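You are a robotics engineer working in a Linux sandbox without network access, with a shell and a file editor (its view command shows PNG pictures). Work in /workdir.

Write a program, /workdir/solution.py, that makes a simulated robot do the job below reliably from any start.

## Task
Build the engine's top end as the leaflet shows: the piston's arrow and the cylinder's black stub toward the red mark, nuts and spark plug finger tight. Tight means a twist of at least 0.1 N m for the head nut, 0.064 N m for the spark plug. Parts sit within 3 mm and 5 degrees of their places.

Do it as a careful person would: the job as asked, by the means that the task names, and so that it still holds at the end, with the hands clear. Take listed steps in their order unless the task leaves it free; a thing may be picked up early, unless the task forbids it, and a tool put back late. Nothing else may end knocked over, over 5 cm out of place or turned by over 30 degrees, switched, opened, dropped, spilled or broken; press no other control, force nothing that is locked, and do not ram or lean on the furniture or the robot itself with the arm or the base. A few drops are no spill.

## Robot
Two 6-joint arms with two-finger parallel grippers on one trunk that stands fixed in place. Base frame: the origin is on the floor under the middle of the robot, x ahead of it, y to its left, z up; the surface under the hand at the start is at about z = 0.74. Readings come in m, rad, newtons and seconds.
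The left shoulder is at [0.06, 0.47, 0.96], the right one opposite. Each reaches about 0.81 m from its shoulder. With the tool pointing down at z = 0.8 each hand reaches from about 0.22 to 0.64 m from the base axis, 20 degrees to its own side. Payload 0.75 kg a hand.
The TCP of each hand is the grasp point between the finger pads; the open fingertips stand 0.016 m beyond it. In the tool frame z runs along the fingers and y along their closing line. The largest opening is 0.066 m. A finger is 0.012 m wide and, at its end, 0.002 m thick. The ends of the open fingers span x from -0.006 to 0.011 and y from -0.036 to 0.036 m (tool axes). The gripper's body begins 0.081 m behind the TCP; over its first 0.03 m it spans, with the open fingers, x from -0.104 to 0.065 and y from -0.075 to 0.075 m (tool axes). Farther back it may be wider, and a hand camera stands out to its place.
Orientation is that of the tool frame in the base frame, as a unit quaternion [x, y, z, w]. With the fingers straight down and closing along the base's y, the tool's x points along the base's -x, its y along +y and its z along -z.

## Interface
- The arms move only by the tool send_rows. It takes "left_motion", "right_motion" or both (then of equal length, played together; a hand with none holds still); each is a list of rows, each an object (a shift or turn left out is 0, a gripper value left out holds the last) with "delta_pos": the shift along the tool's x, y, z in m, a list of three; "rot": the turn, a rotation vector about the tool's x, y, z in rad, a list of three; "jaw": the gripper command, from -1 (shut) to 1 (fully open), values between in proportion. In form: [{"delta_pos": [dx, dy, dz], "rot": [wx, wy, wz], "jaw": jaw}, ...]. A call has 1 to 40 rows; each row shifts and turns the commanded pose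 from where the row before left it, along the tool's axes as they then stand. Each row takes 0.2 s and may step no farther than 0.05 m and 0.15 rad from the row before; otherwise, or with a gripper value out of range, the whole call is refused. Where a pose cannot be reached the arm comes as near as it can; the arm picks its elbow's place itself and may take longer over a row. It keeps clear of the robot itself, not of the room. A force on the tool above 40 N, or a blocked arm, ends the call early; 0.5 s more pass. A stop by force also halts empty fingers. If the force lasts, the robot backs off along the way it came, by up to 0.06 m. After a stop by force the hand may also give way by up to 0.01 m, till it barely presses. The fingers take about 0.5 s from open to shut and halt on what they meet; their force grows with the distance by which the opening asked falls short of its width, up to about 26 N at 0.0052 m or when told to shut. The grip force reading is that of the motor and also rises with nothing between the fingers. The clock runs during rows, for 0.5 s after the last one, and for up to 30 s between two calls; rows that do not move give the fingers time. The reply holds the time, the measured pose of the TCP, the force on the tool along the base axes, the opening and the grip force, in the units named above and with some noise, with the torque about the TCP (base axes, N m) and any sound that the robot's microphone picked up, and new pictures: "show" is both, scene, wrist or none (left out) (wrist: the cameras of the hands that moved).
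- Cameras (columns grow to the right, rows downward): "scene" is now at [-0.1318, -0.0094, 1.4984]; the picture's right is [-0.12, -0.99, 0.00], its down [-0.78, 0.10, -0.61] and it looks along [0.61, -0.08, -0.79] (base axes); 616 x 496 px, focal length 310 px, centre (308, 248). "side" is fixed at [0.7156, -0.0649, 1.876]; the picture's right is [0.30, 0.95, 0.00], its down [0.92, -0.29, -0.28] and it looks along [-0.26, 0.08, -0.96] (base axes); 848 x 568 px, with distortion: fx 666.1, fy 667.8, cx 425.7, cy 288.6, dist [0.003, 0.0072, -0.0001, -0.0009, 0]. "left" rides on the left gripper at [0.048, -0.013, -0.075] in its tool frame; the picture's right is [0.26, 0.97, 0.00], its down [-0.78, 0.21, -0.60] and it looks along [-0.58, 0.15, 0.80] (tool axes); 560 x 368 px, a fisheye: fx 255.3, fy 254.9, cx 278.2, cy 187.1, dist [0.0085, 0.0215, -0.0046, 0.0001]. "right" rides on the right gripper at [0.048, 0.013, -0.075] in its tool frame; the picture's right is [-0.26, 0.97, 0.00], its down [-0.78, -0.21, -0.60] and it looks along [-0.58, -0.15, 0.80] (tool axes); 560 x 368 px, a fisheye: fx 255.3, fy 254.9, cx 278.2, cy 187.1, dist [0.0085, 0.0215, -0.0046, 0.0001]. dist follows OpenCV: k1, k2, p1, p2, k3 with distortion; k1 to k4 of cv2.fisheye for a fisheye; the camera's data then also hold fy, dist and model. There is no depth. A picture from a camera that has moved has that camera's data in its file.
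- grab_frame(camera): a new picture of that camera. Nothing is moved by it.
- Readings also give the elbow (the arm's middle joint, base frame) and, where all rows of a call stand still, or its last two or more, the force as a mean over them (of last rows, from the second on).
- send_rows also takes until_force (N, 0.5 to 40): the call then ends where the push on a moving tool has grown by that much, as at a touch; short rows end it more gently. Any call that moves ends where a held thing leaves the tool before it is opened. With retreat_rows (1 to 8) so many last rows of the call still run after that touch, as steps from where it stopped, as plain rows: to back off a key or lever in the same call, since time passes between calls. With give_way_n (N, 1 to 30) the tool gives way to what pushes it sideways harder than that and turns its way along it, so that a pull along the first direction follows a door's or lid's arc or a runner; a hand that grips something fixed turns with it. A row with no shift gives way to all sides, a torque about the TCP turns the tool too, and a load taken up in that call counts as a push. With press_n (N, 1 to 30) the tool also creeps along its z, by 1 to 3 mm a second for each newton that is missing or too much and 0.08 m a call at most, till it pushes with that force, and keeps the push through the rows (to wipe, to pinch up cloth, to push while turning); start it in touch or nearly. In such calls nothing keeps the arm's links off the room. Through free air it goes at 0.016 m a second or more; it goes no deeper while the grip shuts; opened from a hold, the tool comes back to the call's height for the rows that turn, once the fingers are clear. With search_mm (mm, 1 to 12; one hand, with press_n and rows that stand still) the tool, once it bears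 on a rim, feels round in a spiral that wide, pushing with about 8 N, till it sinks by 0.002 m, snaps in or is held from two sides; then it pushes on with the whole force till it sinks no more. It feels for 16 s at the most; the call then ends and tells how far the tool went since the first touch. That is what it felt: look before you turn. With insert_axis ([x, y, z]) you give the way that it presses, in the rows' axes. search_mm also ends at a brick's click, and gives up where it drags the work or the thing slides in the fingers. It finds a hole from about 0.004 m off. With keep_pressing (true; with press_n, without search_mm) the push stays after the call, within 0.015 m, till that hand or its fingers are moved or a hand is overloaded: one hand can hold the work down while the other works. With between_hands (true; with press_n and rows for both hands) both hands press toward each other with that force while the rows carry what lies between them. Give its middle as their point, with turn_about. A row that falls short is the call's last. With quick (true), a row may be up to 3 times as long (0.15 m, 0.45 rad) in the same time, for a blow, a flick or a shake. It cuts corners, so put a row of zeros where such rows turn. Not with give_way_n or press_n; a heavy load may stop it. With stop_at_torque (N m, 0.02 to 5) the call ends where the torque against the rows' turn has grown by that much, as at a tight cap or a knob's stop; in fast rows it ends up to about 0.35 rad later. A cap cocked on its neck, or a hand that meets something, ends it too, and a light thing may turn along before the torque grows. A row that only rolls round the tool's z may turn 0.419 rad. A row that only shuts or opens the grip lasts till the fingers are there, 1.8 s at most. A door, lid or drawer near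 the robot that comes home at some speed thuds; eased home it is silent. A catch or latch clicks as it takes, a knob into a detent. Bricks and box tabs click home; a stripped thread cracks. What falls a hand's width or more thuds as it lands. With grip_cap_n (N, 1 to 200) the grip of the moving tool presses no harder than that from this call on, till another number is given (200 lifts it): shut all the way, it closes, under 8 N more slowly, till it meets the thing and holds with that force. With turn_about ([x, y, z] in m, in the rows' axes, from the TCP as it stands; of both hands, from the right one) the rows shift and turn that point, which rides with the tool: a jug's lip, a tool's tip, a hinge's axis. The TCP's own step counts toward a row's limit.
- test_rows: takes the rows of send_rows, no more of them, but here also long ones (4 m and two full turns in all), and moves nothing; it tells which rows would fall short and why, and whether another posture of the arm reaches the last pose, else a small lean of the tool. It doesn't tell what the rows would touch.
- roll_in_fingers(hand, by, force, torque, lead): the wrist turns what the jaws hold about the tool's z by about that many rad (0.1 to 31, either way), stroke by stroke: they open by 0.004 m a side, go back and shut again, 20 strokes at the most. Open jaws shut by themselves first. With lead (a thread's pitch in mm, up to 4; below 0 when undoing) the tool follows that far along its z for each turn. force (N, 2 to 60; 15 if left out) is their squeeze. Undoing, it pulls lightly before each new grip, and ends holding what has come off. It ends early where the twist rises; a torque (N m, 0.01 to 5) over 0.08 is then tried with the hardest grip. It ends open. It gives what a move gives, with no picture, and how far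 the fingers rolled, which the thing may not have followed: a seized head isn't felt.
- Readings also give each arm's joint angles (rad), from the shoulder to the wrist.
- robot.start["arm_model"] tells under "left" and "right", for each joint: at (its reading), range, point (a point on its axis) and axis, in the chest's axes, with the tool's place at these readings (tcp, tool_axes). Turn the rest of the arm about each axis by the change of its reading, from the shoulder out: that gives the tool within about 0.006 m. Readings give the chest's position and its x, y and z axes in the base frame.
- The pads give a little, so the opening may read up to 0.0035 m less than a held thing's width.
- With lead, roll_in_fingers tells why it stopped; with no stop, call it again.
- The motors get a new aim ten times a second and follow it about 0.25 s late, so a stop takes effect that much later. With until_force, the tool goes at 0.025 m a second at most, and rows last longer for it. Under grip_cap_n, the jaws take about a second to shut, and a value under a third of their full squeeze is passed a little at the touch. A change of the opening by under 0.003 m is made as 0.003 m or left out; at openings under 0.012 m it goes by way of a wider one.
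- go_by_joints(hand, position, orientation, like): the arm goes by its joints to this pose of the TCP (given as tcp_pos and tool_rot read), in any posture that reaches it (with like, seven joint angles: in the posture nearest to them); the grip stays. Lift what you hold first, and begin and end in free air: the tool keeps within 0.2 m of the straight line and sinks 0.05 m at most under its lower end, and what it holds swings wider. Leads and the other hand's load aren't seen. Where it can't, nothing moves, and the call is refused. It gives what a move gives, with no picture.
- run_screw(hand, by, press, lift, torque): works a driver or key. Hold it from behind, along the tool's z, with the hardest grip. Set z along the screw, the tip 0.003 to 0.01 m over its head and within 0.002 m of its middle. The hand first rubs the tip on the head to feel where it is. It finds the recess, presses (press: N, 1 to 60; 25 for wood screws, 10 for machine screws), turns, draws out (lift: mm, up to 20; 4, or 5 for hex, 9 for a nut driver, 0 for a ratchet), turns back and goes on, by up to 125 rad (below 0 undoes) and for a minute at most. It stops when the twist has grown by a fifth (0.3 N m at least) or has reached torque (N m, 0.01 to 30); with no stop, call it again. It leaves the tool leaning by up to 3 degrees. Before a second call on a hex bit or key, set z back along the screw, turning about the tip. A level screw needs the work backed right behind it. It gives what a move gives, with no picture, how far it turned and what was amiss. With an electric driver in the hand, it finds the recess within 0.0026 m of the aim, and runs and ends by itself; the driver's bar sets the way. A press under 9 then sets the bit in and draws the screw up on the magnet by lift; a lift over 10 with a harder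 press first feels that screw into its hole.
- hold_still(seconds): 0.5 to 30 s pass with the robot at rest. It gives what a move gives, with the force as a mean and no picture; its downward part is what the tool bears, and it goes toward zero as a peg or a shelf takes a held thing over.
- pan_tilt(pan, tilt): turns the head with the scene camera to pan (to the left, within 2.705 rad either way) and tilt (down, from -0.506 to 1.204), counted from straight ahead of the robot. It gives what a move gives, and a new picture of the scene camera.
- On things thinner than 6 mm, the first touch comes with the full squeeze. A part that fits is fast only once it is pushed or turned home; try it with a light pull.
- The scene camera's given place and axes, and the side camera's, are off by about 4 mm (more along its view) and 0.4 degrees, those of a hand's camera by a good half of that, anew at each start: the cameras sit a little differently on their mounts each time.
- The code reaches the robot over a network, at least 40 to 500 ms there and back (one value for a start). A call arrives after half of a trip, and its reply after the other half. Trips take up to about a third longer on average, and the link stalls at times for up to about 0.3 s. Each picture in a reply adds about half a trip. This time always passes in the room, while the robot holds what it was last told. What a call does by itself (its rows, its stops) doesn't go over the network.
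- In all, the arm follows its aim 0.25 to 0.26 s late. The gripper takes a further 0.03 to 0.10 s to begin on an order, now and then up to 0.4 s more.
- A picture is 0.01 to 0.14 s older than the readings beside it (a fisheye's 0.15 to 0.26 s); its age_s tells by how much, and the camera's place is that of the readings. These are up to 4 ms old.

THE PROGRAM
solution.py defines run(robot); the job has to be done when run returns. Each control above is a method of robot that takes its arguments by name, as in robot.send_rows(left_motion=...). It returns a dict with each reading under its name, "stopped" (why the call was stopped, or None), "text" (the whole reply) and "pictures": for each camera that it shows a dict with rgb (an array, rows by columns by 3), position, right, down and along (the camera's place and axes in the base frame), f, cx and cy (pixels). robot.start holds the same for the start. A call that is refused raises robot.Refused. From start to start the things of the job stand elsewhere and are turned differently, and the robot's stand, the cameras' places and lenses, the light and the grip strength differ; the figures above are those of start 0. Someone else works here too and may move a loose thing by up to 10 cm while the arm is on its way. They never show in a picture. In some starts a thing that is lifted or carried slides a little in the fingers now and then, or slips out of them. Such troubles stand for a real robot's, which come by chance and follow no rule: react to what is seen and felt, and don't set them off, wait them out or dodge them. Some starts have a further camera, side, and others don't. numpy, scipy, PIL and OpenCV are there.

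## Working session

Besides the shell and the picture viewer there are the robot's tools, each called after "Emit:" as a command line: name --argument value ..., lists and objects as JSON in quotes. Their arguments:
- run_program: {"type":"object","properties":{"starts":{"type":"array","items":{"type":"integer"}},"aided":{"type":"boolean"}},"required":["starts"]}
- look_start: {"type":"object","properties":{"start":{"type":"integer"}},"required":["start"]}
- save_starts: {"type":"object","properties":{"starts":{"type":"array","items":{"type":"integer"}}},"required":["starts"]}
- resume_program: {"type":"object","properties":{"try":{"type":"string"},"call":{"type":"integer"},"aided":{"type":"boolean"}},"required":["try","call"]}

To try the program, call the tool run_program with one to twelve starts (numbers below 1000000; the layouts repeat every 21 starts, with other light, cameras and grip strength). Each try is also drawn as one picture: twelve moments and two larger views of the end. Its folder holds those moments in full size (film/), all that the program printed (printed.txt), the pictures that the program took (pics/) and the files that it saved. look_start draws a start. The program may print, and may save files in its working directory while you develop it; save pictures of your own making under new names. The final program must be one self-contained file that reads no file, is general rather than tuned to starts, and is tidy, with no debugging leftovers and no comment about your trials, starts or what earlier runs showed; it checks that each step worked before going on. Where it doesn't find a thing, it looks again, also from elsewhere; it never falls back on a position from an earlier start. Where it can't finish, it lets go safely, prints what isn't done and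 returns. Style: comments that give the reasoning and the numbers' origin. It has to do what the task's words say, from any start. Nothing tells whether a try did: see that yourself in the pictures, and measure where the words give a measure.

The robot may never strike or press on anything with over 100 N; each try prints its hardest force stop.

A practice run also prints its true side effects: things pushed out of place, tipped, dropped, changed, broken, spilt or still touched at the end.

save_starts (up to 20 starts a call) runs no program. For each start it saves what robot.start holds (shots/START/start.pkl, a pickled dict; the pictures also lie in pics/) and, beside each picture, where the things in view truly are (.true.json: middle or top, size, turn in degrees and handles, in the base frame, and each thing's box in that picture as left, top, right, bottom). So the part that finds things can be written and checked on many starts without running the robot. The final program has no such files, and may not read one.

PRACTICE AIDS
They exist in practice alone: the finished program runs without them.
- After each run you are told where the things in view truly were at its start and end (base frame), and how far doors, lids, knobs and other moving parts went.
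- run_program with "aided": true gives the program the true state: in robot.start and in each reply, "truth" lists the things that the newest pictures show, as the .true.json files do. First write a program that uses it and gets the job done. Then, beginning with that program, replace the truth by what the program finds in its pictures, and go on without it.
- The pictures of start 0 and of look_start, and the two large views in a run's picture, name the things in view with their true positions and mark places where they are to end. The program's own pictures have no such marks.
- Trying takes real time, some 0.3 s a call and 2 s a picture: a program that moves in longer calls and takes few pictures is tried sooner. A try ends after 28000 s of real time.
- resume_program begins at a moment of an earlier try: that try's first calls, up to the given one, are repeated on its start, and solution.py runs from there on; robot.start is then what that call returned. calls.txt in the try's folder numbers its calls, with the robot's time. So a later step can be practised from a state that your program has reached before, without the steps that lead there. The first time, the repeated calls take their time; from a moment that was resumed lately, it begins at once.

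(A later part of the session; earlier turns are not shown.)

```bash
cd /workdir; cat src/h_rig.py src/j_spot.py
```

```text
# ----------------------------------------------------------------------------------------------
# The robot as a whole: moves that keep clear of all that is known, and looks that keep it known.
# ----------------------------------------------------------------------------------------------

STAND = Shape().prism(box(600, 1400, at=(-115, 0)), 0, 838, edges='')      # the robot's own table
for _y in (-470, 470):
    STAND.prism(ring(190, 12, (60, _y)), 838, 990, edges='')
STAND.done()
FAR = 0.03                  # clearances beyond this aren't told apart
FIT_FLOOR = doubt(0.15, 0.15)       # what the shapes' own errors leave of any fit
LYING_DOUBT = doubt(8, 8)           # of a loose part, before it has been measured
RANDOM = np.random.default_rng(0)


def jaw_value(opening):
    return float(np.clip(2 * opening / FULL_OPENING - 1, -1, 1))


def cheapest(costs, count):
    return np.argsort(costs)[:min(np.isfinite(costs).sum(), count)]


def clearance(side, q, opening, obstacles, load=None, limit=FAR):
    """For each of many postures: the least gap between the arm, with the points `load` of what it
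    holds (in the tool's frame), and the table or the obstacles."""
    _, fore, tool = links(side, q)
    load = np.zeros((0, 3)) if load is None else load
    hand = HAND_BALLS[:, :3] + np.multiply.outer(opening / 2, np.outer(HAND_BALLS[:, 4], Y))
    points = np.concatenate([carry(tool, hand), carry(tool, load),
                             carry(fore, np.outer([0.05, 0.12, 0.19, 0.25], Z))], 1)
    radii = np.r_[HAND_BALLS[:, 3], np.zeros(len(load)), [0.04] * 4]
    gaps = np.minimum(points[..., 2] - TABLE - radii, limit)
    low, high = points.min(1) - limit - 0.04, points.max(1) + limit + 0.04
    for shape, T in obstacles:
        corners = carry(T, shape.corners)
        k = np.flatnonzero(((high > corners.min(0)) & (low < corners.max(0))).all(1))
        local, grown = carry(inv(T), points[k]), (radii + limit)[:, None]
        i, j = np.nonzero(((local > shape.low - grown) & (local < shape.high + grown)).all(2))
        for few in (radii[j] < 0.008, radii[j] >= 0.008):
            a, b = i[few], j[few]
            if len(a):
                gap = shape.distance(local[a, b], limit + radii[b].max()) - radii[b]
                gaps[k[a], b] = np.minimum(gaps[k[a], b], gap)
    return gaps.min(1)


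class Rig:
    def __init__(self, robot):
        self.robot, self.belief = robot, Belief()
        self.left, self.right = self.arms = [Arm(self.belief, s, robot.start) for s in SHOULDER]
        self.engine, *self.boards, self.leaflet = self.fixtures = [
            Thing(self.belief, shape) for shape in (ENGINE, PIN_BOARD, PLUG_BOARD, LEAFLET)]
        self.parts = [Thing(self.belief, kind.shape, kind) for kind in PARTS]
        self.room = [(STAND, np.eye(4))]

    @property
    def things(self):
        return [thing for thing in self.fixtures + self.parts if thing.trust]

    @property
    def loose(self):
        return [part for part in self.parts if part.trust and part.parent is None]

    def part(self, kind):
        return next(part for part in self.parts if part.kind is kind)

    def other(self, arm):
        return self.left if arm is self.right else self.right

    # -- Talking to the robot --------------------------------------------------------------------

    def send(self, rows, **options):
        """Plays rows, given for each arm, and tells whether they ran to their end.  A stop takes
        the command back to where the arm is."""
        longest = max(map(len, rows.values()))
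        for first in range(0, longest, 40):
            motions = {arm.side + '_motion': (r + [{}] * (longest - len(r)))[first:first + 40]
                       for arm, r in rows.items()}
            self.reply = self.robot.send_rows(**motions, **options)
            for arm in self.arms:
                arm.read(self.reply)
            if self.reply['stopped']:
                break
        # No push that is asked for bends a joint by 0.15 rad; that arm has given up on the way.
        halted = [arm for arm in rows if self.reply['stopped'] or np.abs(arm.aim - arm.q).max() > 0.15]
        for arm in halted:
            arm.halt()
        for arm in self.arms:
            if arm.held is not None and arm.opening < arm.width - 0.005:
                part, arm.held = arm.held, None
                part.set(part.T, LYING_DOUBT)
                part.trust = 0
                raise Trouble('the %s has slipped out' % part.kind.name)
        return not halted

    def jaw(self, arm, opening, squeeze=200):
        self.send({arm: [{'jaw': jaw_value(opening)}]}, grip_cap_n=squeeze)

    def line(self, arm, goal):
        """Joint angles along the straight line to a pose, from where the tool is meant to be."""
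        start = tool_pose(arm.side, arm.meant)
        change = change_between(start, goal)
        count = int(max(norm(change[:3]), norm(change[3:]) * 0.15) / 0.0075) + 1
        path = [joints_for(arm.side, between(start, goal, k / count)) for k in range(count + 1)]
        if np.abs(np.diff(path, axis=0)).max() > 0.6 or path[-1][2] < KINK + 0.1:
            raise Trouble('the line is out of reach')
        return path[1:]

    def slide(self, arm, goal, force=np.zeros(3), pace=GENTLE):
        for _ in range(2):      # the joints' friction alone may pass for the force that stops a move
            if self.send({arm: arm.rows_along(self.line(arm, goal), pace, force) + [{}]}):
                return

    def relax(self, arm):
        """Sets the command where the arm is, so that it won't spring when the fingers open."""
        arm.meant, arm.way = arm.true_q, np.zeros(6)
        self.send({arm: arm.rows_to(arm.q + arm.lead(arm.q), 2 * GENTLE)})

    def settle(self, arm, goal, toward, within=0.6 * MM, point=TIP, tries=6):
        """Brings a point of the tool to its goal in free air, ready to go on `toward` a direction.

        Each try is a run-up of 6 mm along that direction, so the joints' play is always taken up
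        alike; what is left of the miss then tells how far the command is from where it was thought.
        """
        *path, back = self.line(arm, shifted(goal, -0.006 * toward))
        q = joints_for(arm.side, goal)
        beyond = back - np.where(q > back, 1, -1) * (0.003 + 0.3 * arm.play(q))
        rows = arm.rows_along(path, 2 * GENTLE) if path else []
        for gain in [1.0] + [0.7] * (tries - 1):
            rows += arm.rows_along([beyond, back], 2 * GENTLE) + arm.rows_along([q], GENTLE)
            ended = self.send({arm: rows + [{}] * 2})
            rows, miss = [], carry(goal, point) - carry(arm.T, point)
            if not ended:
                continue
            if norm(miss - 0.6 * toward * (miss @ toward)) < within:
                return True
            # A turn of under half a degree does no harm and isn't worth upsetting the wrist for.
            twist = turn_of(goal[:3, :3] @ arm.T[:3, :3].T)
            twist -= unit(twist) * min(norm(twist), 0.008)
            step = np.linalg.solve(joint_slopes(arm.side, q, carry(arm.T, point)), np.r_[miss, twist])
            arm.aim = arm.aim - np.clip(gain * step, -0.03, 0.03)
        return False

    # -- Finding a way ---------------------------------------------------------------------------

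    def obstacles(self, arm, but=(), other_arm=True):
        found = [(t.shape, t.T) for t in self.things if t not in but and t is not arm.held]
        return found + self.room + (self.other(arm).body() if other_arm else [])

    def gaps(self, arm, q, opening=None):
        load = None if arm.held is None else carry(arm.held.local, arm.held.kind.skin)
        return clearance(arm.side, q, arm.opening if opening is None else opening,
                         self.obstacles(arm), load)

    def waypoints(self, arm, ends, extra):
        """Postures drawn back and raised from both ends of a way, and random ones about those."""
        lifts = [(back, up) for back in (0, 0.05, 0.11) for up in (0, 0.05, 0.12)][1:]
        nodes = [joints_for(arm.side, shifted(tool_pose(arm.side, q), up * Z) @ pose(-back * Z))
                 for q in ends for back, up in lifts]
        nodes += [q + lift * np.array([0, -1, bend, 0, 1 - bend, 0])
                  for q in ends for lift in (0.12, 0.3, 0.55) for bend in (0.0, 1.0)]
        nodes = np.array(nodes + [self.home(arm)])
        a, b = nodes[RANDOM.integers(len(nodes), size=(2, extra))]
        nodes = np.vstack([nodes, a + (b - a) * RANDOM.random((extra, 6)) ** 2
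                           + RANDOM.normal(0, 0.12, (extra, 6))])
        nodes = nodes[arm.strain(nodes) < min(arm.strain(ends).max(), 3) + 2.5]
        return nodes[self.gaps(arm, nodes) > 0.01]

    def route(self, arm, goal):
        """The shortest clear way by the joints.  It keeps 25 mm clear, or less if it must; near its
        ends the gap need only grow as the way goes on."""
        ends = np.array([arm.true_q, goal])
        end_gaps, end_places = self.gaps(arm, ends), tool_pose(arm.side, ends)[:, :3, 3]
        for margin, extra in ((0.025, 40), (0.016, 120), (0.01, 250)):
            nodes = np.vstack([ends, self.waypoints(arm, ends, extra)])
            lengths = np.linalg.norm((nodes[:, None] - nodes) * [0.5, 0.5, 0.4, 0.15, 0.2, 0.1], axis=2)
            costs, checked = lengths + 0.03, set()
            if arm.weight > 1:
                shoulder, elbow = (np.subtract.outer(nodes[:, k], nodes[:, k]) for k in (1, 2))
                costs += (shoulder * elbow < -1e-9) & (np.minimum.outer(nodes[:, 2], nodes[:, 2]) < STRETCHED)
            while len(checked) < 3 * extra:
                before = dijkstra(costs, indices=1, return_predecessors=True)[1]
                if before[0] < 0:
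                    break
                way = [0]
                while way[-1] != 1:
                    way.append(before[way[-1]])
                new = [edge for edge in zip(way, way[1:]) if edge not in checked]
                if not new:
                    return nodes[way[1:]]
                for a, b in new:
                    checked.add((a, b))
                    q = np.linspace(nodes[a], nodes[b], int(lengths[a, b] / 0.012) + 2)
                    gone = np.linalg.norm(tool_pose(arm.side, q)[:, None, :3, 3] - end_places, axis=2)
                    needed = np.minimum((end_gaps - 0.001 + 8 * margin * gone).min(1), margin)
                    if (self.gaps(arm, q) < needed).any():
                        costs[a, b] = costs[b, a] = np.inf
                        break
            note('route fails at', margin, arm.side, ends, end_gaps)  #D
        raise Trouble('no clear way for the %s arm' % arm.side)

    def travel(self, arm, goal):
        """Goes to joint angles; a still row at each corner keeps the arm from cutting it."""
        for pace in (1.0 if arm.held is None else 0.7, 0.4, 0.3):
            rows = [row for q in self.route(arm, goal) for row in arm.rows_along([q], pace) + [{}]]
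            if self.send({arm: rows}):
                return arm.anchor()
        raise Trouble("the %s arm is stopped on its way" % arm.side)

    def home(self, arm):
        """Above its own side of the table, where the arm hides little from the head's camera."""
        y = SHOULDER[arm.side][1]
        return joints_for(arm.side, pose((0.36, 0.9 * y, 1.02), ry(-0.3) @ DOWN))

    # -- Looking ---------------------------------------------------------------------------------

    def shoot(self, *arms):
        """Pictures from these hands; a still row lets the arms come to rest first."""
        self.send({arm: [{}] for arm in arms}, show='wrist')
        views = [View(self.reply['pictures'][arm.side]) for arm in arms]
        for arm, view in zip(arms, views):
            view.camera = arm.camera
            if arm.held is None and arm.opening > 0.03:
                self.track(view, arm, 0.55)
        return views

    def arrange(self, view, but=()):
        """Tells a picture where its camera is now believed to be, and what may hide things in it."""
        view.T, view.covers = view.camera.T, []
        bodies = [(t.shape, t.T) for t in self.things if t not in but]
        bodies += [body for arm in self.arms for body in arm.body()[(arm in but):]]
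        for shape, T in bodies:
            if shape is not LINK or view.camera.parent is None:
                view.covers.append((shape, inv(view.T) @ T))

    def measure(self, view, frame):
        """Fits a frame's shape to a picture, about where it is believed to be; changes nothing."""
        self.arrange(view, [frame])
        shape = frame.shape
        M, J = self.belief.relative(view.camera, frame)
        cov = J @ self.belief.P @ J.T + FIT_FLOOR
        i = view.edges(shape, M)[0]
        if len(i) < 12:
            return Fit(M, cov, 0.0, len(i))
        view.keep_covers_near(carry(M, shape.middle), shape.radius + 0.02)
        changes = RANDOM.multivariate_normal(np.zeros(6), cov, 40)
        guesses = [nudged(M, change) for change in changes]
        points = shape.point[i[::len(i) // 12]]
        moves = np.array([view.pixel(carry(T, points)) for T in guesses]) - view.pixel(carry(M, points))
        slide, warp = moves.mean(1).std(0).max(), (moves - moves.mean(1, keepdims=True)).std()
        starts = [M]
        if slide > 1.3 or warp > 1.3:
            guesses = [M] + guesses[:int(2 * warp ** 2)]
            starts += [T for _, T in view.scan(shape, guesses, min(int(3 * slide + 2), 70))[:3]]
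        fits = [view.fit(shape, T, cov, M, 2.3) for T in starts]
        for fit in fits:
            change = change_between(M, fit.T)
            fit.surprise = float(np.sqrt(change @ np.linalg.solve(cov, change)))
        return max(fits, key=lambda fit: fit.score - 0.004 * fit.surprise ** 2)

    def accept(self, view, frame, fit):
        M, J = self.belief.relative(view.camera, frame)
        self.belief.update(J, J @ self.belief.P @ J.T + FIT_FLOOR, change_between(M, fit.T), fit.cov)

    def track(self, view, frame, least=0.4):
        """Measures a frame and takes that in, if the shape fits and is where it could be."""
        fit = self.measure(view, frame)
        fit.good = fit.count >= 12 and fit.score > least and fit.surprise < 5.5
        if fit.good:
            self.accept(view, frame, fit)
        return fit

    def vantage(self, arm, points, distance, slope, unlike=(), avoid=()):
        """The cost and the joint angles of the best look at these points with the hand's camera:
        from about this slope, not along the rays `unlike`, and clear of the bodies `avoid` too."""
        middle, mount = points.mean(0), arm.camera.local
        radial = heading(middle - SHOULDER[arm.side])
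        R = np.array([rz(radial + a * DEG) @ ry(-p * DEG) @ DOWN
                      for a in range(-135, 136, 15) for p in range(-30, 61, 10)])
        reach = np.repeat([1.0, 1.25, 1.6], len(R))
        R = np.tile(R, (3, 1, 1))
        rays = R @ unit(TIP - 0.004 * X - mount[:3, 3])         # between the fingertips
        eyes = middle - rays * distance * reach[:, None]
        q = joints_for(arm.side, pose(eyes - R @ mount[:3, 3], R))
        cost = arm.strain(q) + 3 * (reach - 1) + 2 * (np.arcsin(-rays[:, 2]) - slope) ** 2
        cost += 0.15 * np.linalg.norm(q - arm.true_q, axis=1)
        for direction in unlike:
            cost += 16 * np.maximum(rays @ direction - 0.5, 0) ** 2
        order = cheapest(cost, 500)
        order = order[self.gaps(arm, q[order]) > 0.018]
        order = order[clearance(arm.side, q[order], arm.opening, avoid) > 0.025][:50]
        if not len(order):
            return np.inf, None
        blocking = [(shape, inv(T)) for shape, T in self.obstacles(arm) + list(avoid)[:1]]
        for k in order:
            hidden = np.any([shape.hides(carry(back, eyes[k]), carry(back, points), -0.5 * MM)
                             for shape, back in blocking], axis=0)
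            cost[k] += 6 * hidden.mean()
        best = order[np.argmin(cost[order])]
        return cost[best], q[best]

# ----------------------------------------------------------------------------------------------
# Telling parts in a picture: colour says where to try, and a part's edges and outline must fit.
# ----------------------------------------------------------------------------------------------

SIGHT = 0.42                    # m; farther from a hand's camera a nut is under 10 pixels wide
# How well a small part must fit to count as seen: more than anything else on the table fits it.
PROOF = {NUT: 0.62, PISTON: 0.65, PLUG: 0.68, PIN: 0.75}


def ramp(value, low, high):
    return np.clip((value - low) / (high - low), 0, 1)


def blobs(mask, least):
    """The pixels of each connected patch that has at least so many."""
    count, labels, stats, _ = cv2.connectedComponentsWithStats(mask.astype(np.uint8))
    return [np.argwhere(labels == k)[:, ::-1] for k in range(1, count) if stats[k, 4] >= least]


def hues(view):
    """Redness and blueness against green, which don't change with the light's strength, and the
    pixels that may be wood."""
    logs = np.log(view.soft + 12)
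    red, blue = logs[..., 0] - logs[..., 1], logs[..., 2] - logs[..., 1]
    return red, blue, (red > 0.1) & (blue < -0.18) & (view.clear > 0)


def middle_height(shape):
    """About how high a loose part's middle lies, on the table, a board or its rest."""
    return TABLE + max(0.018, 0.005 + (shape.high - shape.low).min() / 2)


class Tints:
    """How much of each part's colour each pixel of the table has, from 0 to 1.

    Colours count from that of the wood, which takes out the camera's cast.  On the engine's dark
    plate, metal is what is bright.  Pixels that show known things, or no table, are `taken`.
    """

    def __init__(self, view, bounds, engine):
        self.view, self.bounds = view, bounds
        ground = view.on_level(np.dstack(np.meshgrid(range(view.width), range(view.height))), TABLE)[..., :2]
        self.taken = view.covered(view.covers, 4, TABLE + 0.012) | (view.clear == 0)
        self.taken |= ((ground < bounds[0]) | (ground > bounds[1] + 0.1)).any(2)
        plate = view.covered([(ENGINE, inv(view.T) @ engine)], 3) & ~self.taken
        red, blue, wood = hues(view)
        if wood.any():
            red, blue = red - np.median(red[wood]), blue - np.median(blue[wood])
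        grey, bright = ramp(blue, 0.1, 0.22), view.soft.mean(2)
        if plate.any():
            grey[plate] *= ramp(bright[plate] / np.percentile(bright[plate], 35), 1.3, 1.7)
        self.maps = {'grey': grey, 'green': ramp(-red, 0.33, 0.48),
                     'brass': ramp(-blue - red, 0.15, 0.35) * (blue < -0.1),
                     'copper': ramp(red - np.maximum(blue, 0), 0.08, 0.18) * (red < 0.6)}

    def of(self, kind):
        return (self.maps[kind.colour] * ~self.taken).astype(np.float32)

    def peaks(self, kind):
        """Places where a patch of a part's colour lies that is about as large as the part."""
        x, y = np.meshgrid(*(np.arange(a, b, 0.003) for a, b in self.bounds.T))
        places, radius = np.dstack([x, y, np.full_like(x, middle_height(kind.shape))]), kind.shape.radius / 0.003
        tint = sample(self.of(kind), self.view.project(places))
        _, labels, stats, _ = cv2.connectedComponentsWithStats(grown(tint > 0.4, 1).astype(np.uint8))
        size = np.bincount(labels.ravel(), tint.ravel()) / radius ** 2
        blurred = cv2.GaussianBlur(tint * ((size > 0.25) & (size < 3.5))[labels], (0, 0), radius / 2)
        top = (blurred == cv2.dilate(blurred, np.ones((9, 9)))) & (blurred > 0.1)
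        return places[top][np.argsort(-blurred[top])][:6]

    def take(self, shape, T):
        self.taken |= grown(self.view.outline(shape, T), 3)

    def in_sight(self, shape, T):
        """Whether all of a shape is in the picture, and little of it is hidden."""
        return (norm(T[:3, 3]) < SIGHT and self.view.shows(self.view.pixel(carry(T, shape.corners))).all()
                and self.taken[self.view.outline(shape, T)].mean() < 0.3)

    def filling(self, kind, T):
        """The share of a part's outline that has its colour, less the colour that spills out."""
        inside, tint = self.view.outline(kind.shape, T), self.of(kind)
        spill = tint[grown(inside, int(np.sqrt(inside.sum()) / 2)) & ~grown(inside, 2)].sum()
        return float((tint[inside].sum() - spill) / ((inside & ~self.taken).sum() + 1))

    def recognise(self, kind, place):
        """The best fit of a part near a place.  It is tried all ways that it may lie, and then
        tilted, for it may rest on an edge."""
        view, shape, centred = self.view, kind.shape, pose(kind.shape.middle)
        view.covers, pixels = [], view.f[0] / norm(place - view.T[:3, 3])       # to a metre
        spread = int(shape.radius * pixels > 40) + 1
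        found = view.scan(shape, inv(view.T) @ pose(place) @ kind.rests,
                          int((0.006 + shape.radius / 4) * pixels), spread)
        for degrees, spread in ((9, spread), (4, 1)):
            tilted = [T @ centred @ pose(R=turn(v)) @ inv(centred)
                      for _, T in found[:8] for v in RANDOM.normal(0, degrees * DEG, (5, 3))]
            found = view.scan(shape, [T for _, T in found[:8]] + tilted, 4, spread)
        fits = [view.fit(shape, T, doubt_at(doubt(4, 8), inv(centred)), width=1.7) for _, T in found[:6]]
        fit = max(fits, key=lambda f: f.score + 0.3 * self.filling(kind, f.T), default=Fit(None, None, 0.0, 0))
        # Glare takes the colour from a metal and blur takes its edges, so either makes up for the other.
        fit.good = (fit.count and fit.score + 0.4 * self.filling(kind, fit.T) > PROOF.get(kind, 0.85)
                    and self.in_sight(shape, fit.T))
        return fit


def stub_evidence(view, T):
    """Up to 0.5 for each end that speaks for a cylinder at T having its stub at +x, as much below
    0 for each that speaks against it.

    Fins in the shade are as dark as the stub, so it is only looked for where it would stand out
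    from the body.  There it is a third as bright as what lies beyond it, and bare table 0.85 times.
    """
    eye, evidence = inv(T)[:3, 3], 0.0
    disc = np.vstack([ring(d, 2 * d, (0, 20.5)) for d in (4, 8, 12, 16)])
    for end in (1, -1):
        patches = []
        for xs in (np.arange(42, 49, 0.5), np.arange(54, 62, 0.5)):
            points = np.vstack([np.insert(disc, 0, end * x, axis=1) for x in xs]) * MM
            free = ~CYLINDER.walls.hides(eye, 2 * points - eye, 1 * MM) & view.sees(carry(T, points), 2 * MM)
            u, v = np.unique(np.rint(view.pixel(carry(T, points[free]))).astype(int), axis=0).T
            patches.append(view.soft[v, u].mean(1) + 1)
        pixels = min(map(len, patches))
        if pixels:
            darker = np.log(np.percentile(patches[1], 80) / np.median(patches[0]))
            evidence += end * np.clip(darker - 0.6, -0.5, 0.5) * min(pixels / 25, 1)
    return evidence
```

```bash
cd /workdir; cat src/k_find.py
```

```text
# ----------------------------------------------------------------------------------------------
# Finding things: the fixtures with the head's camera, the parts with those of the hands.
# ----------------------------------------------------------------------------------------------

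HEAD_DOUBT = doubt(np.array([4, 4, 8]), 0.45)       # of the head's camera, as the interface tells
HEAD_POSES = [(0.0, 0.95), (-0.25, 1.0), (0.2, 0.85)]       # pan and tilt for further looks
WALL = Shape().prism(box(2000, 100, at=(0, -50)), 0, 1500, edges='').done()
SURE = 2                # the highest trust


def flat_doubt(mm, deg):
    """Of a thing that stands flat on the table."""
    return doubt(np.array([mm, mm, 0.3]), np.array([0.1, 0.1, deg]))


def all_round(marks, offset):
    """Poses on the table that have their point `offset` (mm) under one of the marks."""
    return [T for x, y, _ in marks for T in pose((x, y, TABLE), spun(6)) @ pose(-np.r_[offset, 0] * MM)]


def apart(part, T, turns):
    """By how far, and by what angle, a part is from a pose, or from the nearest of its turns."""
    poses = T @ turns
    T = poses[np.einsum('nij,ij->n', poses[:, :3, :3], part.T[:3, :3]).argmax()]
    return norm(carry(T, part.shape.middle) - part.middle), norm(change_between(T, part.T)[3:])


class Finder(Rig):
    def __init__(self, robot):
        super().__init__(robot)
        self.head_camera = Frame(self.belief, np.eye(4), HEAD_DOUBT)
        self.bounds = None      # the least and the most x and y at which parts may lie

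    def park(self, arm):
        if norm(arm.true_q - self.home(arm)) > 0.1:
            self.travel(arm, self.home(arm))

    def open_hand(self, arm):
        """Wide open, the fingers hide least from the hand's camera."""
        if arm.opening < FULL_OPENING - 0.006:
            if self.gaps(arm, arm.true_q[None], FULL_OPENING)[0] < 0.008:
                self.park(arm)
            self.jaw(arm, FULL_OPENING)

    # -- The fixtures ----------------------------------------------------------------------------

    def survey(self):
        """Finds what stands on the table from the head; what is missing is looked for anew."""
        for arm in self.arms:
            self.park(arm)
        for turned in [None] + HEAD_POSES:
            reply = (self.robot.grab_frame(camera='scene') if turned is None
                     else self.robot.pan_tilt(pan=turned[0], tilt=turned[1]))
            self.read_overview(View(reply['pictures']['scene']))
            if all(thing.trust for thing in self.fixtures):
                return
        if not self.engine.trust:
            raise Trouble("the engine isn't to be seen")

    def read_overview(self, view):
        view.camera = self.head_camera
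        view.camera.set(view.told, HEAD_DOUBT)
        if self.engine.trust:
            self.track(view, self.engine, 0.35)
        else:
            red, green, blue = np.moveaxis(view.soft, 2, 0)
            marks = [view.on_level(pixels.mean(0), TABLE + PLATE * MM)
                     for pixels in blobs((red > 1.9 * green) & (green < 1.45 * blue) & (red > 60), 6)]
            marks = [mark for mark in marks if 0.25 < mark[0] < 0.75 and abs(mark[1]) < 0.5]
            if not self.find_fixture(view, self.engine, all_round(marks, (71.5, 0)), 2):
                return
            self.find_table(view)
        if not self.leaflet.trust:
            guesses = [pose((x, y, TABLE), rz(a * DEG)) for x in self.engine.T[0, 3] + np.arange(0.12, 0.4, 0.03)
                       for y in np.arange(-0.3, 0.5, 0.05) for a in range(-30, 31, 5)]
            self.find_fixture(view, self.leaflet, guesses, 8, 1)
        for board, gasket in zip(self.boards, (BASE_GASKET, HEAD_GASKET)):
            if not board.trust:
                self.arrange(view)
                marks = Tints(view, self.bounds, self.engine.T).peaks(gasket)
                self.find_fixture(view, board, all_round(marks, GASKET_REST), 3)

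    def find_fixture(self, view, thing, guesses, reach, spread=0):
        """Takes the best of these poses on the table, if its edges fit."""
        self.arrange(view, [thing])
        found = view.scan(thing.shape, [inv(view.T) @ T for T in guesses], reach, spread)
        fits = [view.fit(thing.shape, T, flat_doubt(10, 5), width=1.7) for _, T in found[:8]]
        best = max(fits, key=lambda fit: fit.score * min(fit.count, 150), default=None)
        if best is not None and best.score > 0.4:
            T = view.T @ best.T
            thing.set(pose((*T[:2, 3], TABLE), rz(heading(T[:3, 0]))), flat_doubt(12, 3))
            thing.trust = SURE * self.track(view, thing, 0.35).good
        note('fixture', len(guesses), best and best.score, best and best.count, thing.T[:3, 3], heading(thing.T[:3, 0]) / DEG, thing.trust)  #D
        return thing.trust

    def find_table(self, view):
        """The table's near edge and, with the wall beside it, its right edge.  The floor under it
        takes on its hue, but is only half as red.  Its rim is wooden too, and seems to lie up to
        20 mm farther out.  No hand reaches beyond x = 0.78."""
        view.T = view.camera.T
        red, _, wood = hues(view)
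        top = cv2.blur(red, (3, 3)) > 0.75 * np.percentile(red[wood], 75)
        places = view.on_level(max(blobs(top, 1), key=len), TABLE)
        near, right = np.percentile(places[np.abs(places[:, 1]) < 0.4, 0], 0.3), np.percentile(places[:, 1], 0.1)
        self.bounds = np.array([(near + 0.02, right + 0.02), (0.78, 0.5)])
        self.room.append((WALL, pose((0.5, right, 0))))

    def calibrate(self, arm):
        """Looks at the engine from several sides, which shows the errors of the arm's joints."""
        target = carry(self.engine.T, np.array([(*stud, z) for stud in STUDS for z in (20, 100, 170)]) * MM)
        rays, good = [], 0
        for distance, slope in ((0.3, 50), (0.24, 35), (0.24, 65), (0.22, 45), (0.3, 55), (0.26, 40)):
            view = good < 4 and self.look_from(arm, target, distance, slope, rays)
            if view:
                rays.append(view.camera.T[:3, 2])
                good += self.track(view, self.engine).good
        self.park(arm)
        if good < 2:
            raise Trouble("the %s hand's camera doesn't make out the engine" % arm.side)

    # -- The parts -------------------------------------------------------------------------------

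    def adopt(self, view, part, fit):
        part.set(view.T @ fit.T, doubt_at(LYING_DOUBT, pose(-part.shape.middle)))
        self.accept(view, part, fit)
        part.trust = 1

    def glance(self, view, chief=None):
        """Checks the loose parts that are in plain sight, and looks for those that are missing.
        The part `chief` is told afresh where it is thought to lie; that fit is returned."""
        for thing in [self.engine] + self.boards:
            if thing.trust:
                thing.loosen(flat_doubt(1, 0.3) * (thing is not self.engine))
                self.track(view, thing)
        arm = view.camera.parent
        view.blank(view.covered([(arm.shape, inv(arm.camera.local))], 2))
        self.arrange(view, self.loose + self.boards)
        tints, told = Tints(view, self.bounds, self.engine.T), None
        if self.boards[1].trust:
            tints.take(PLUG_RING, inv(view.T) @ self.boards[1].T)       # it looks much like a nut
        for part in self.loose:
            if part is not chief:
                if tints.in_sight(part.shape, inv(view.T) @ part.T):
                    part.trust = min(part.trust + (1 if self.track(view, part).good else -1), SURE)
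                if part.trust:
                    tints.take(part.shape, inv(view.T) @ part.T)
        if chief is not None:
            told = tints.recognise(chief.kind, chief.middle)
            if told.good:
                tints.take(chief.shape, told.T)
        for kind in dict.fromkeys(PARTS):
            missing = [part for part in self.parts if part.kind is kind and not part.trust]
            for place in tints.peaks(kind) if missing else ():
                # The plug's body passes for the pin, which belongs on the other board.
                doubtful = kind is PIN and not self.part(PLUG).trust and norm(place - self.boards[0].middle) > 0.2
                if missing and not doubtful and norm(place - view.T[:3, 3]) < SIGHT:
                    fit = tints.recognise(kind, place)
                    if fit.good:
                        self.adopt(view, missing[0], fit)
                        note('  spotted', view.pic.get('name'), kind.name, '%.2f' % fit.score, truth_off(self, missing[0]))  #D
                        tints.take(missing.pop(0).shape, fit.T)
        return told

    def cover(self, arm, q, cells, blocking=()):
        """How well, from 0 to 1, the hand's camera sees each cell of the table from each posture."""
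        cameras = tool_pose(arm.side, q) @ arm.camera.local
        local = carry(inv(cameras), cells)
        distance = np.linalg.norm(local, axis=2)
        quality = ramp(SIGHT - distance, 0, 0.12) * arm.lens.shows(arm.lens.pixel(local))
        # At slopes under 40 degrees things hide each other.
        quality *= cameras[:, None, 2, 3] - TABLE > np.sin(40 * DEG) * distance
        for shape, T in blocking:
            for row, camera in zip(quality, cameras):
                row[shape.hides(carry(inv(T), camera[:3, 3]), carry(inv(T), cells), 0.004)] = 0
        return quality

    def outlooks(self, arm):
        """Postures with the hand 0.2 m over the table, clear of anything that may lie there."""
        places = [np.array([x, y, TABLE + 0.2]) for x in np.arange(0.22, 0.66, 0.07)
                  for y in np.arange(-0.54, 0.5, 0.08)]
        q = joints_for(arm.side, np.array([
            pose(p, rz(heading(p - SHOULDER[arm.side]) + a * DEG) @ ry(-pitch * DEG) @ DOWN)
            for p in places for a in (-50, 0, 50) for pitch in (-10, 15, 35)]))
        q = q[arm.strain(q) < 2.5]
        return q[clearance(arm.side, q, FULL_OPENING, self.obstacles(arm, other_arm=False)) > 0.025]

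    def search(self, wanted, pictures):
        """Looks over the table until these parts are found, first round where they last were.
        Each picture is taken from where most of what is still unseen is in sight."""
        x, y = np.meshgrid(*(np.arange(a, b, 0.02) for a, b in self.bounds.T))
        cells = np.c_[x.ravel(), y.ravel(), np.full(x.size, TABLE + 0.015)]
        # Parts are laid out round the engine, and moved or dropped by 0.1 m at most.
        unseen = np.exp(-(np.linalg.norm(cells - self.engine.T[:3, 3], axis=1) / 0.5) ** 2)
        for part in wanted:
            unseen += 10 * (np.linalg.norm((cells - part.middle)[:, :2], axis=1) < 0.13)
        postures = {arm: self.outlooks(arm) for arm in self.arms if arm.held is None}
        qualities = {arm: self.cover(arm, q, cells) for arm, q in postures.items()}
        last = None
        for _ in range(pictures):
            if all(part.trust for part in wanted):
                return
            tall, options = [(t.shape, t.T) for t in self.things if t.shape.high[2] > 0.03], []
            for arm, quality in qualities.items():
                few = np.argsort(-quality @ unseen)[:30]
                quality[few] = np.minimum(quality[few], self.cover(arm, postures[arm][few], cells, tall))
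                options += [(quality[k] @ unseen * (1 if arm is last else 0.6), arm, k) for k in few]
            _, last, k = max(options, key=lambda option: option[0])
            self.park(self.other(last))
            self.open_hand(last)
            self.travel(last, postures[last][k])
            self.glance(*self.shoot(last))
            unseen *= 1 - 0.8 * qualities[last][k]
            qualities[last][k] *= 0.3

    def look_from(self, arm, points, distance, slope, unlike):
        """A picture of these points, or None if the hand can't get a look at them."""
        cost, q = self.vantage(arm, points, distance, slope * DEG, unlike)
        if np.isfinite(cost):
            self.travel(arm, q)
            return self.shoot(arm)[0]

    def inspect(self, part):
        """Looks closely from different sides, until two looks agree on how a part lies."""
        kind, distance = part.kind, 0.115 + part.shape.radius * 1.2
        arm = min((a for a in self.arms if a.held is None), key=lambda a: 4 * norm(part.middle - SHOULDER[a.side])
                  + self.vantage(a, carry(part.T, kind.skin), distance, 55 * DEG)[0])
        self.park(self.other(arm))
        self.open_hand(arm)
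        rays, good, turns = [], 0, HEAD.turns if kind is CYLINDER else kind.turns
        for slope in (55, 45, 65, 40, 55, 70):
            view = len(rays) < good + 3 and self.look_from(arm, carry(part.T, kind.skin), distance, slope, rays[-2:])
            if not view:
                break
            rays.append(unit(part.middle - view.camera.T[:3, 3]))
            fit = self.glance(view, part)
            note('  inspect', view.pic.get('name'), kind.name, '%.2f' % fit.score, fit.good, fit.good and np.array(apart(part, view.T @ fit.T, turns)) / [MM, DEG])  #D
            if fit.good:
                shift, angle = apart(part, view.T @ fit.T, turns)
                if good and shift < 0.008 and angle < 35 * DEG and self.track(view, part).good:
                    part.trust = SURE
                    return self.refine(arm, part)
                self.adopt(view, part, fit)
                good += 1
        part.trust = 0

    def refine(self, arm, part):
        """Makes sure of what a part's edges hardly show."""
        up = part.T[2, :3]
        if part.kind is NUT and up[2] > np.cos(12 * DEG):
            # It stands on its flange, and so is more level than any picture can tell.
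            self.belief.tell(part, np.eye(6)[3:5], [-up[1], up[0]], [0.002] * 2)
        if part.kind is CYLINDER:
            T, evidence = part.T, 0.0
            end = np.sign((SHOULDER[arm.side] - part.middle) @ T[:3, 0])
            for end, slope in ((end, 35), (-end, 35), (end, 50), (-end, 55)):
                points = carry(T, np.array([(52 * end, y, 21) for y in (-20, 0, 20)]) * MM)
                view = abs(evidence) < 0.8 and self.look_from(arm, points, 0.16, slope, [T[:3, 1], -T[:3, 1]])
                if view:
                    self.track(view, part)
                    view.blank(view.covered(view.covers, 2, TABLE + 0.04))
                    evidence += stub_evidence(view, inv(view.camera.T) @ part.T)
                    note('stub', view.pic.get('name'), end, evidence, truth_off(self, part))  #D
            if evidence < 0:
                part.set(part.T @ pose(R=rz(np.pi)), doubt(0.7, 0.5))

    def locate(self, part):
        """Finds out just how a loose part lies now, wherever it has got to."""
        for _ in range(4):
            self.search([part], 18)
            if not part.trust:
                # It may have been taken for another part, so all are looked for anew.
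                for other in self.loose:
                    other.trust = 0
                self.search([part] + [p for p in self.parts if not p.trust], 18)
            if not part.trust:
                break
            self.inspect(part)
            if part.trust:
                return
        raise Trouble("the %s isn't to be found" % part.kind.name)
```

```bash
cd /workdir; cat src/m_handle.py
```

```text
# ----------------------------------------------------------------------------------------------
# Handling: choosing a grip, taking, putting down and handing over.  A grip is named by its number
# in the part's kind, and each way of doing something has a cost, infinite if it can't be done.
# ----------------------------------------------------------------------------------------------

APPROACH = pose(-np.outer([0, 0.012, 0.028, 0.05], Z))      # a grip, and the hand's way to it
# How well a part's place in the fingers is known, in the tool's axes at the fingertips.  The pads
# centre and align it; if it slides, it shifts along them and swings about their closing line.
GRIP_DOUBT = doubt(np.array([0.9, 0.4, 0.9]), np.array([1.0, 1.2, 1.0]))
SLIDE_DOUBT = doubt(np.array([4, 0.6, 4]), np.array([3, 12, 3]))
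RELEASE = 0.005         # the fingers open by so much to let go
PAD_GIVE = 0.8 * MM     # by so much the opening reads less than the width of what is held
GASKETS = (BASE_GASKET, HEAD_GASKET)


def posture_costs(arm, poses, opening, obstacles, load=None, needed=1 * MM, weight=0.0):
    """The cost of each row of tool poses (many rows, a few poses each); infinite if one of them is
    out of reach or too near to something."""
    q = joints_for(arm.side, poses)
    costs = arm.strain(q, weight).max(1)
    costs[np.abs(np.diff(q, axis=1)).max((1, 2), initial=0) > 0.9] = np.inf
    opening = np.broadcast_to(opening, len(poses))
    for k in range(poses.shape[1]):
        ok = np.flatnonzero(np.isfinite(costs))
        if len(ok):
            gap = clearance(arm.side, q[ok, k], opening[ok], obstacles, load, 0.008)
            costs[ok] += np.where(gap < needed, np.inf, (1 - gap / 0.008) ** 2)
    return costs


def resting(shape, spot, turns):
    """Poses of a shape that lies on the table with its middle over a spot."""
    poses = pose(spot, turns) @ pose(-shape.middle * [1, 1, 0])
    poses[:, :2, 3] += spot[:2] - carry(poses, shape.middle[None])[:, 0, :2]
    return shifted(poses, np.outer(TABLE - carry(poses, shape.corners)[..., 2].min(1), Z))


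class Plan:
    """To take a part with an arm and a grip, and to put it down at `place`, if there is one."""

    def __init__(self, cost=np.inf, arm=None, grip=None, place=None):
        self.cost, self.arm, self.grip, self.place = cost, arm, grip, place

    def __lt__(self, other):
        return self.cost < other.cost


class Handler(Finder):
    def pick_costs(self, arm, part, T, grips=slice(None), obstacles=None, needed=1 * MM):
        """Of taking a part that lies at T with each of these grips."""
        if obstacles is None:
            obstacles = self.obstacles(arm, [part], other_arm=False)
        kind = part.kind
        tool = T @ kind.grips[grips]
        poses = np.concatenate([tool[:, None] @ APPROACH, shifted(tool, 0.025 * Z)[:, None]], 1)
        costs = posture_costs(arm, poses, kind.openings[grips], obstacles + [(kind.walls, T)],
                              needed=needed, weight=kind.weight)
        ok = np.isfinite(costs)
        costs[ok] += 0.5 * posture_costs(arm, poses[ok, :1], kind.widths[grips][ok], obstacles, needed=needed)
        return costs + kind.costs[grips]

    def reach_for(self, arm, part, k):
        """Brings the open fingers round a part, looking at it anew on the way in, and shuts them."""
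        kind, grip = part.kind, part.kind.grips[k]
        self.jaw(arm, kind.openings[k])
        self.travel(arm, joints_for(arm.side, part.T @ grip @ APPROACH[-1]))
        toward, arm.way_out = (part.T @ grip)[:3, 2], part.T @ grip @ APPROACH[-1]
        for back, within in ((0.04, 4 * MM), (0.016, 1 * MM)):
            self.settle(arm, part.T @ grip @ pose(-back * Z), toward, within, tries=3)
            if not self.track(*self.shoot(arm), part, 0.36).good and part.parent is None:
                part.trust = 1
                raise Trouble("the %s isn't where it was" % kind.name)
        if norm(change_between(part.T @ grip @ pose(-back * Z), arm.T)[:2]) > 2 * MM:
            self.settle(arm, part.T @ grip @ pose(-back * Z), toward, 1 * MM, tries=3)
        self.settle(arm, part.T @ grip, toward, 0.9 * MM, tries=3)
        off = mmdeg(change_between(part.T @ grip, arm.T))  #D
        self.jaw(arm, 0, kind.squeeze)
        self.send({arm: [{}] * 2})
        note('grip', kind.name, arm.side, grip_name(grip), 'width', arm.opening, 'off', off, mmdeg(change_between(part.T @ grip, arm.T)), truth_off(self, part))  #D
        if not -0.0045 < arm.opening - kind.widths[k] < 0.003:
            self.jaw(arm, kind.openings[k])
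            raise Trouble('the fingers missed the %s' % kind.name)
        pad = pose(TIP)
        off = change_between(grip @ pad, inv(part.T) @ arm.T @ pad) * [1, 0, 1, 0, 1, 0]
        arm.held, arm.grasp, arm.width = part, pad @ inv(nudged(grip @ pad, off)), kind.widths[k]
        self.take_as_held(arm, GRIP_DOUBT)

    def take_as_held(self, arm, cov):
        arm.held.set(arm.grasp, doubt_at(cov, pose(-TIP) @ arm.grasp), arm)

    def take(self, arm, part, k):
        """Lifts a part straight up, and off the studs if it is on them; a stretched arm lifts a
        heavy one by its shoulder alone."""
        self.park(self.other(arm))
        rise = max(0.02, (STUD_TOP + 8) * MM - part.local[2, 3]) if part.parent is self.engine else 0.02
        self.reach_for(arm, part, k)
        if arm.q[2] < STRETCHED and arm.weight > 1 and rise == 0.02:
            arm.way_out = None
            return self.send({arm: arm.rows_along([arm.meant - np.eye(6)[1] * 0.07], 2 * GENTLE)})
        lifted = shifted(arm.T, rise * Z)
        arm.way_out = shifted(lifted, 0.012 * Z) @ pose(-0.025 * Z)
        self.slide(arm, lifted, pace=2 * GENTLE)
        self.back_off(arm)

    def back_off(self, arm):
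        goal, arm.way_out = arm.way_out, None
        if goal is not None:
            self.slide(arm, goal, pace=2.5 * GENTLE)

    def let_go(self, arm, T, cov, parent=None):
        """Opens the fingers on a part that now has the pose T, and backs away from it."""
        part, arm.held = arm.held, None
        self.relax(arm)
        self.jaw(arm, arm.width + RELEASE, part.kind.squeeze)
        part.set(T, cov, parent)
        arm.way_out = arm.T @ APPROACH[-1]
        self.back_off(arm)

    def check_hold(self, arm, views):
        """Finds the held part in the fingers anew: as it was gripped, unless it has clearly slid."""
        part, flats = arm.held, arm.held.kind.widths.min()
        if part.kind is NUT and flats < arm.width and arm.opening + PAD_GIVE < (arm.width + flats) / 2:
            # Held over its corners, the hexagon has rolled onto its flats.
            arm.grasp, arm.width = arm.grasp @ pose(R=rz(30 * DEG)), flats
        scores = []
        for cov in (GRIP_DOUBT, SLIDE_DOUBT):
            self.take_as_held(arm, cov)
            fits = [self.measure(view, part) for view in views]
            scores.append(np.average([fit.score for fit in fits], weights=[min(fit.count, 60) + 1 for fit in fits]))
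        slid = scores[1] > max(scores[0] + 0.12, 0.45)
        self.take_as_held(arm, SLIDE_DOUBT if slid else GRIP_DOUBT)
        for view in views:
            self.track(view, part, 0.33)
        note('  hold', np.array(scores), 'SLID' * int(slid), mmdeg(change_between(arm.grasp, part.local)))  #D
        if slid:
            arm.grasp = part.local

    def hand_over(self, part, goal_costs):
        """From the left hand to the right, in the air before the engine; each holds one end."""
        left, right, kind = self.left, self.right, part.kind
        self.check_hold(left, self.shoot(left))
        places = np.array([pose((x, y, z), rz(a * DEG)) for x in (0.3, 0.36) for y in (-0.04, 0.04)
                           for z in (0.91, 0.98) for a in (-115, -90, -65, 65, 90, 115)])
        tools = places @ inv(part.local)
        room = self.obstacles(left, other_arm=False)
        costs = posture_costs(left, tools[:, None], left.opening, room, carry(part.local, kind.skin), 0.007)
        costs += 60 * (FAR - clearance('left', joints_for('left', tools), left.opening, room))
        wanted, plan = cheapest(goal_costs, 200), Plan()
        for k in cheapest(costs, 8):
            obstacles = room + left.body(joints_for('left', tools[k]))
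            total = costs[k] + goal_costs[wanted] + self.pick_costs(right, part, places[k], wanted, obstacles)
            plan = min(plan, Plan(total.min(), right, wanted[total.argmin()], tools[k]))
        note('hand over', plan.cost)  #D
        if np.isinf(plan.cost):
            self.put_away(left)
            raise Trouble('no way to hand over the %s' % kind.name)
        self.park(right)
        self.travel(left, joints_for('left', plan.place))
        self.check_hold(left, self.shoot(left))
        self.reach_for(right, part, plan.grip)
        left.held, left.way_out, right.way_out = None, left.T @ pose(-0.06 * Z), None
        self.jaw(left, FULL_OPENING)
        self.back_off(left)

    def free_spots(self, part, arms, shunned=None):
        """Places on the bare table to put a part down on, the best first."""
        radius = np.hypot(*(part.shape.corners - part.shape.middle)[:, :2].T).max()
        radius = part.shape.radius if part.kind is PLUG else radius
        spots = np.array([(x, y, TABLE) for x in np.arange(self.bounds[0, 0] + 0.02 + radius, 0.62, 0.02)
                          for y in np.arange(-0.5, 0.3, 0.02)])
        gaps = np.min([shape.distance(carry(inv(T), spots + 0.004 * Z), 0.12)
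                       for shape, T in self.obstacles(self.right, [part], other_arm=False)], axis=0) - radius
        if shunned is not None:
            gaps = np.minimum(gaps, np.linalg.norm(spots - shunned.middle, axis=1) - 0.13)
        reach = [np.linalg.norm(spots[:, :2] - SHOULDER[a.side][:2], axis=1) for a in arms]
        costs = sum((np.abs(r - 0.42) / 0.15) ** 2 for r in reach) - np.minimum(gaps, 0.05) / 0.025
        chosen = []
        for k in np.argsort(costs):
            if gaps[k] > 0.003 and len(chosen) < 8 and all(norm(spots[k] - s) > 0.035 for s in chosen):
                chosen.append(spots[k])
        return chosen

    def relay(self, arm, part, costs, taker, goal_costs, needed=1 * MM, shunned=None):
        """The best plan to move a part so that the hand `taker` can then take it as the goal asks."""
        plan, few, wanted = Plan(), cheapest(costs, 100), cheapest(goal_costs, 100)
        # The plug can't stand.  What lies on its side may have to be turned round first, and a
        # nut on its head is righted by way of its side.
        up = part.T[:3, 2]
        lies = [] if part.kind is PLUG or up[2] < -0.7 else [np.eye(3)]
        if up[2] < 0.7:
            lies += [swing(up, unit(up * [1, 1, 0])) @ part.T[:3, :3] if up[2] > -0.7 else rx(np.pi / 2)]
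        for rank, spot in enumerate(self.free_spots(part, (arm, taker), shunned) if len(few) else ()):
            if plan.cost < 2.5 + 0.6 * rank:
                break
            for T in resting(part.shape, spot, np.vstack([spun(15) @ R for R in lies])):
                after = (self.pick_costs(taker, part, T, wanted) + goal_costs[wanted]).min() + 0.2 * rank
                if after + costs.min() < plan.cost:
                    total = after + costs[few] + self.pick_costs(arm, part, T, few, needed=needed)
                    plan = min(plan, Plan(total.min(), arm, few[total.argmin()], T))
        return plan

    def put(self, arm, T):
        """Sets the held part down."""
        part = arm.held
        self.travel(arm, joints_for(arm.side, shifted(T, 0.035 * Z) @ inv(part.local)))
        self.check_hold(arm, self.shoot(arm))
        self.settle(arm, shifted(T, 0.016 * Z) @ inv(part.local), -Z, 2 * MM, tries=3)
        self.slide(arm, shifted(T, -0.003 * Z) @ inv(part.local))
        note('put at', mmdeg(change_between(T, part.T)))  #D
        self.let_go(arm, T, doubt(np.array([3, 3, 1]), np.array([1, 1, 4])))

    def put_away(self, arm, anywhere=False):
        """Puts the held part down wherever it can be taken again; a gasket goes back on its
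        blocks, for it can't be pinched off the table.  It stays in the hand if there is no place."""
        part = arm.held
        if part.kind in GASKETS and not anywhere:
            board = self.boards[GASKETS.index(part.kind)]
            places = board.T @ pose(np.r_[GASKET_REST, BOARD + 12] * MM) @ part.kind.turns
        else:
            turns = np.vstack(part.kind.rests[:, None, :3, :3] @ part.kind.turns[:6, :3, :3])
            turns = np.vstack([turns, spun(6)]) if part.kind is not PLUG else turns
            places = np.vstack([resting(part.shape, spot, turns) for spot in self.free_spots(part, [arm])[:4]])
        tools = (places @ inv(part.local))[:, None]
        costs = posture_costs(arm, np.concatenate([tools @ APPROACH, shifted(tools, 0.035 * Z)], 1), arm.width + RELEASE,
                              self.obstacles(arm, other_arm=False), needed=-2 * MM) + 3 * (1 - places[:, 2, 2])
        if np.isfinite(costs.min()):
            self.park(self.other(arm))
            self.put(arm, places[costs.argmin()])

    def plan(self, part, taker, goal_costs, enough, needed=1 * MM):
        """How to get a part toward the hand `taker`: at once, or by way of the table or the other hand."""
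        kind, helper = part.kind, self.other(taker)
        costs = {arm: self.pick_costs(arm, part, part.T, needed=needed) for arm in self.arms}
        direct = costs[taker] + goal_costs
        plan = Plan(direct.min(), taker, direct.argmin())
        if kind in GASKETS:
            if plan.cost > 12:
                # To be handed over, it is held by one end, with the hand leaning 43 degrees out.
                at, lean = kind.grips[:, 0, :] @ np.r_[TIP, 1], -kind.grips[:, 0, 2]
                ends = costs[helper] + np.where((at * lean > 0) & (np.abs(at) > 0.6 * np.abs(at).max()),
                                                8 * (np.abs(lean) - 0.68) ** 2, 100)
                plan = min(plan, Plan(ends.min(), helper, ends.argmin()))
        elif plan.cost > enough:
            moved = min(self.relay(arm, part, costs[arm], taker, goal_costs, needed) for arm in self.arms)
            plan = moved if moved.cost + 1 < plan.cost else plan
        note('plan', kind.name, 'direct', direct.min(), goal_costs.min(), [round(float(c.min()), 1) for c in costs.values()], '->', plan.cost, plan.arm and plan.arm.side, plan.place is not None and (plan.place[:3, 3], round(heading(plan.place[:3, 0]) / DEG)), truth_off(self, part))  #D
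        return plan

    def make_room(self, part, taker, goal_costs):
        """Moves a loose neighbour that is in the way of every grip; tells whether there was one."""
        for other in sorted(self.loose, key=lambda other: norm(other.middle - part.middle)):
            if other is not part and other.kind not in GASKETS and norm(other.middle - part.middle) < 0.16:
                other.trust = 0
                helps = np.isfinite(self.plan(part, taker, goal_costs, 10).cost)
                other.trust = 1
                if helps:
                    self.locate(other)
                    plan = min(self.relay(arm, other, self.pick_costs(arm, other, other.T), self.right,
                                          other.kind.costs, shunned=part) for arm in self.arms)
                    if np.isfinite(plan.cost):
                        self.take(plan.arm, other, plan.grip)
                        self.put(plan.arm, plan.place)
                        return True
        return False

    def fetch(self, part, taker, goal_costs):
        """Gets a part into the hand `taker` with a grip that suits the goal."""
        if np.isinf(goal_costs).all():
            raise Trouble('no grip brings the %s to its place' % part.kind.name)
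        for arm in self.arms:
            if arm.held is part and part.kind in GASKETS and arm is self.left:
                return self.hand_over(part, goal_costs)
            if arm.held is not None:
                self.put_away(arm)
            if arm.held is not None:
                raise Trouble('no place to put the %s down' % arm.held.kind.name)
        enough = goal_costs.min() + 3
        for _ in range(5):
            if part.parent is None:
                self.locate(part)
            plan = self.plan(part, taker, goal_costs, enough)
            if np.isinf(plan.cost):
                if self.make_room(part, taker, goal_costs):
                    continue
                plan = self.plan(part, taker, goal_costs, enough, -2 * MM)      # a finger may brush by
            if np.isinf(plan.cost):
                raise Trouble('no grip on the %s' % part.kind.name)
            self.take(plan.arm, part, plan.grip)
            if plan.place is None:
                return plan.arm is taker or self.hand_over(part, goal_costs)
            self.put(plan.arm, plan.place)
            enough = plan.cost + 3
        raise Trouble('the %s never lies right' % part.kind.name)
```

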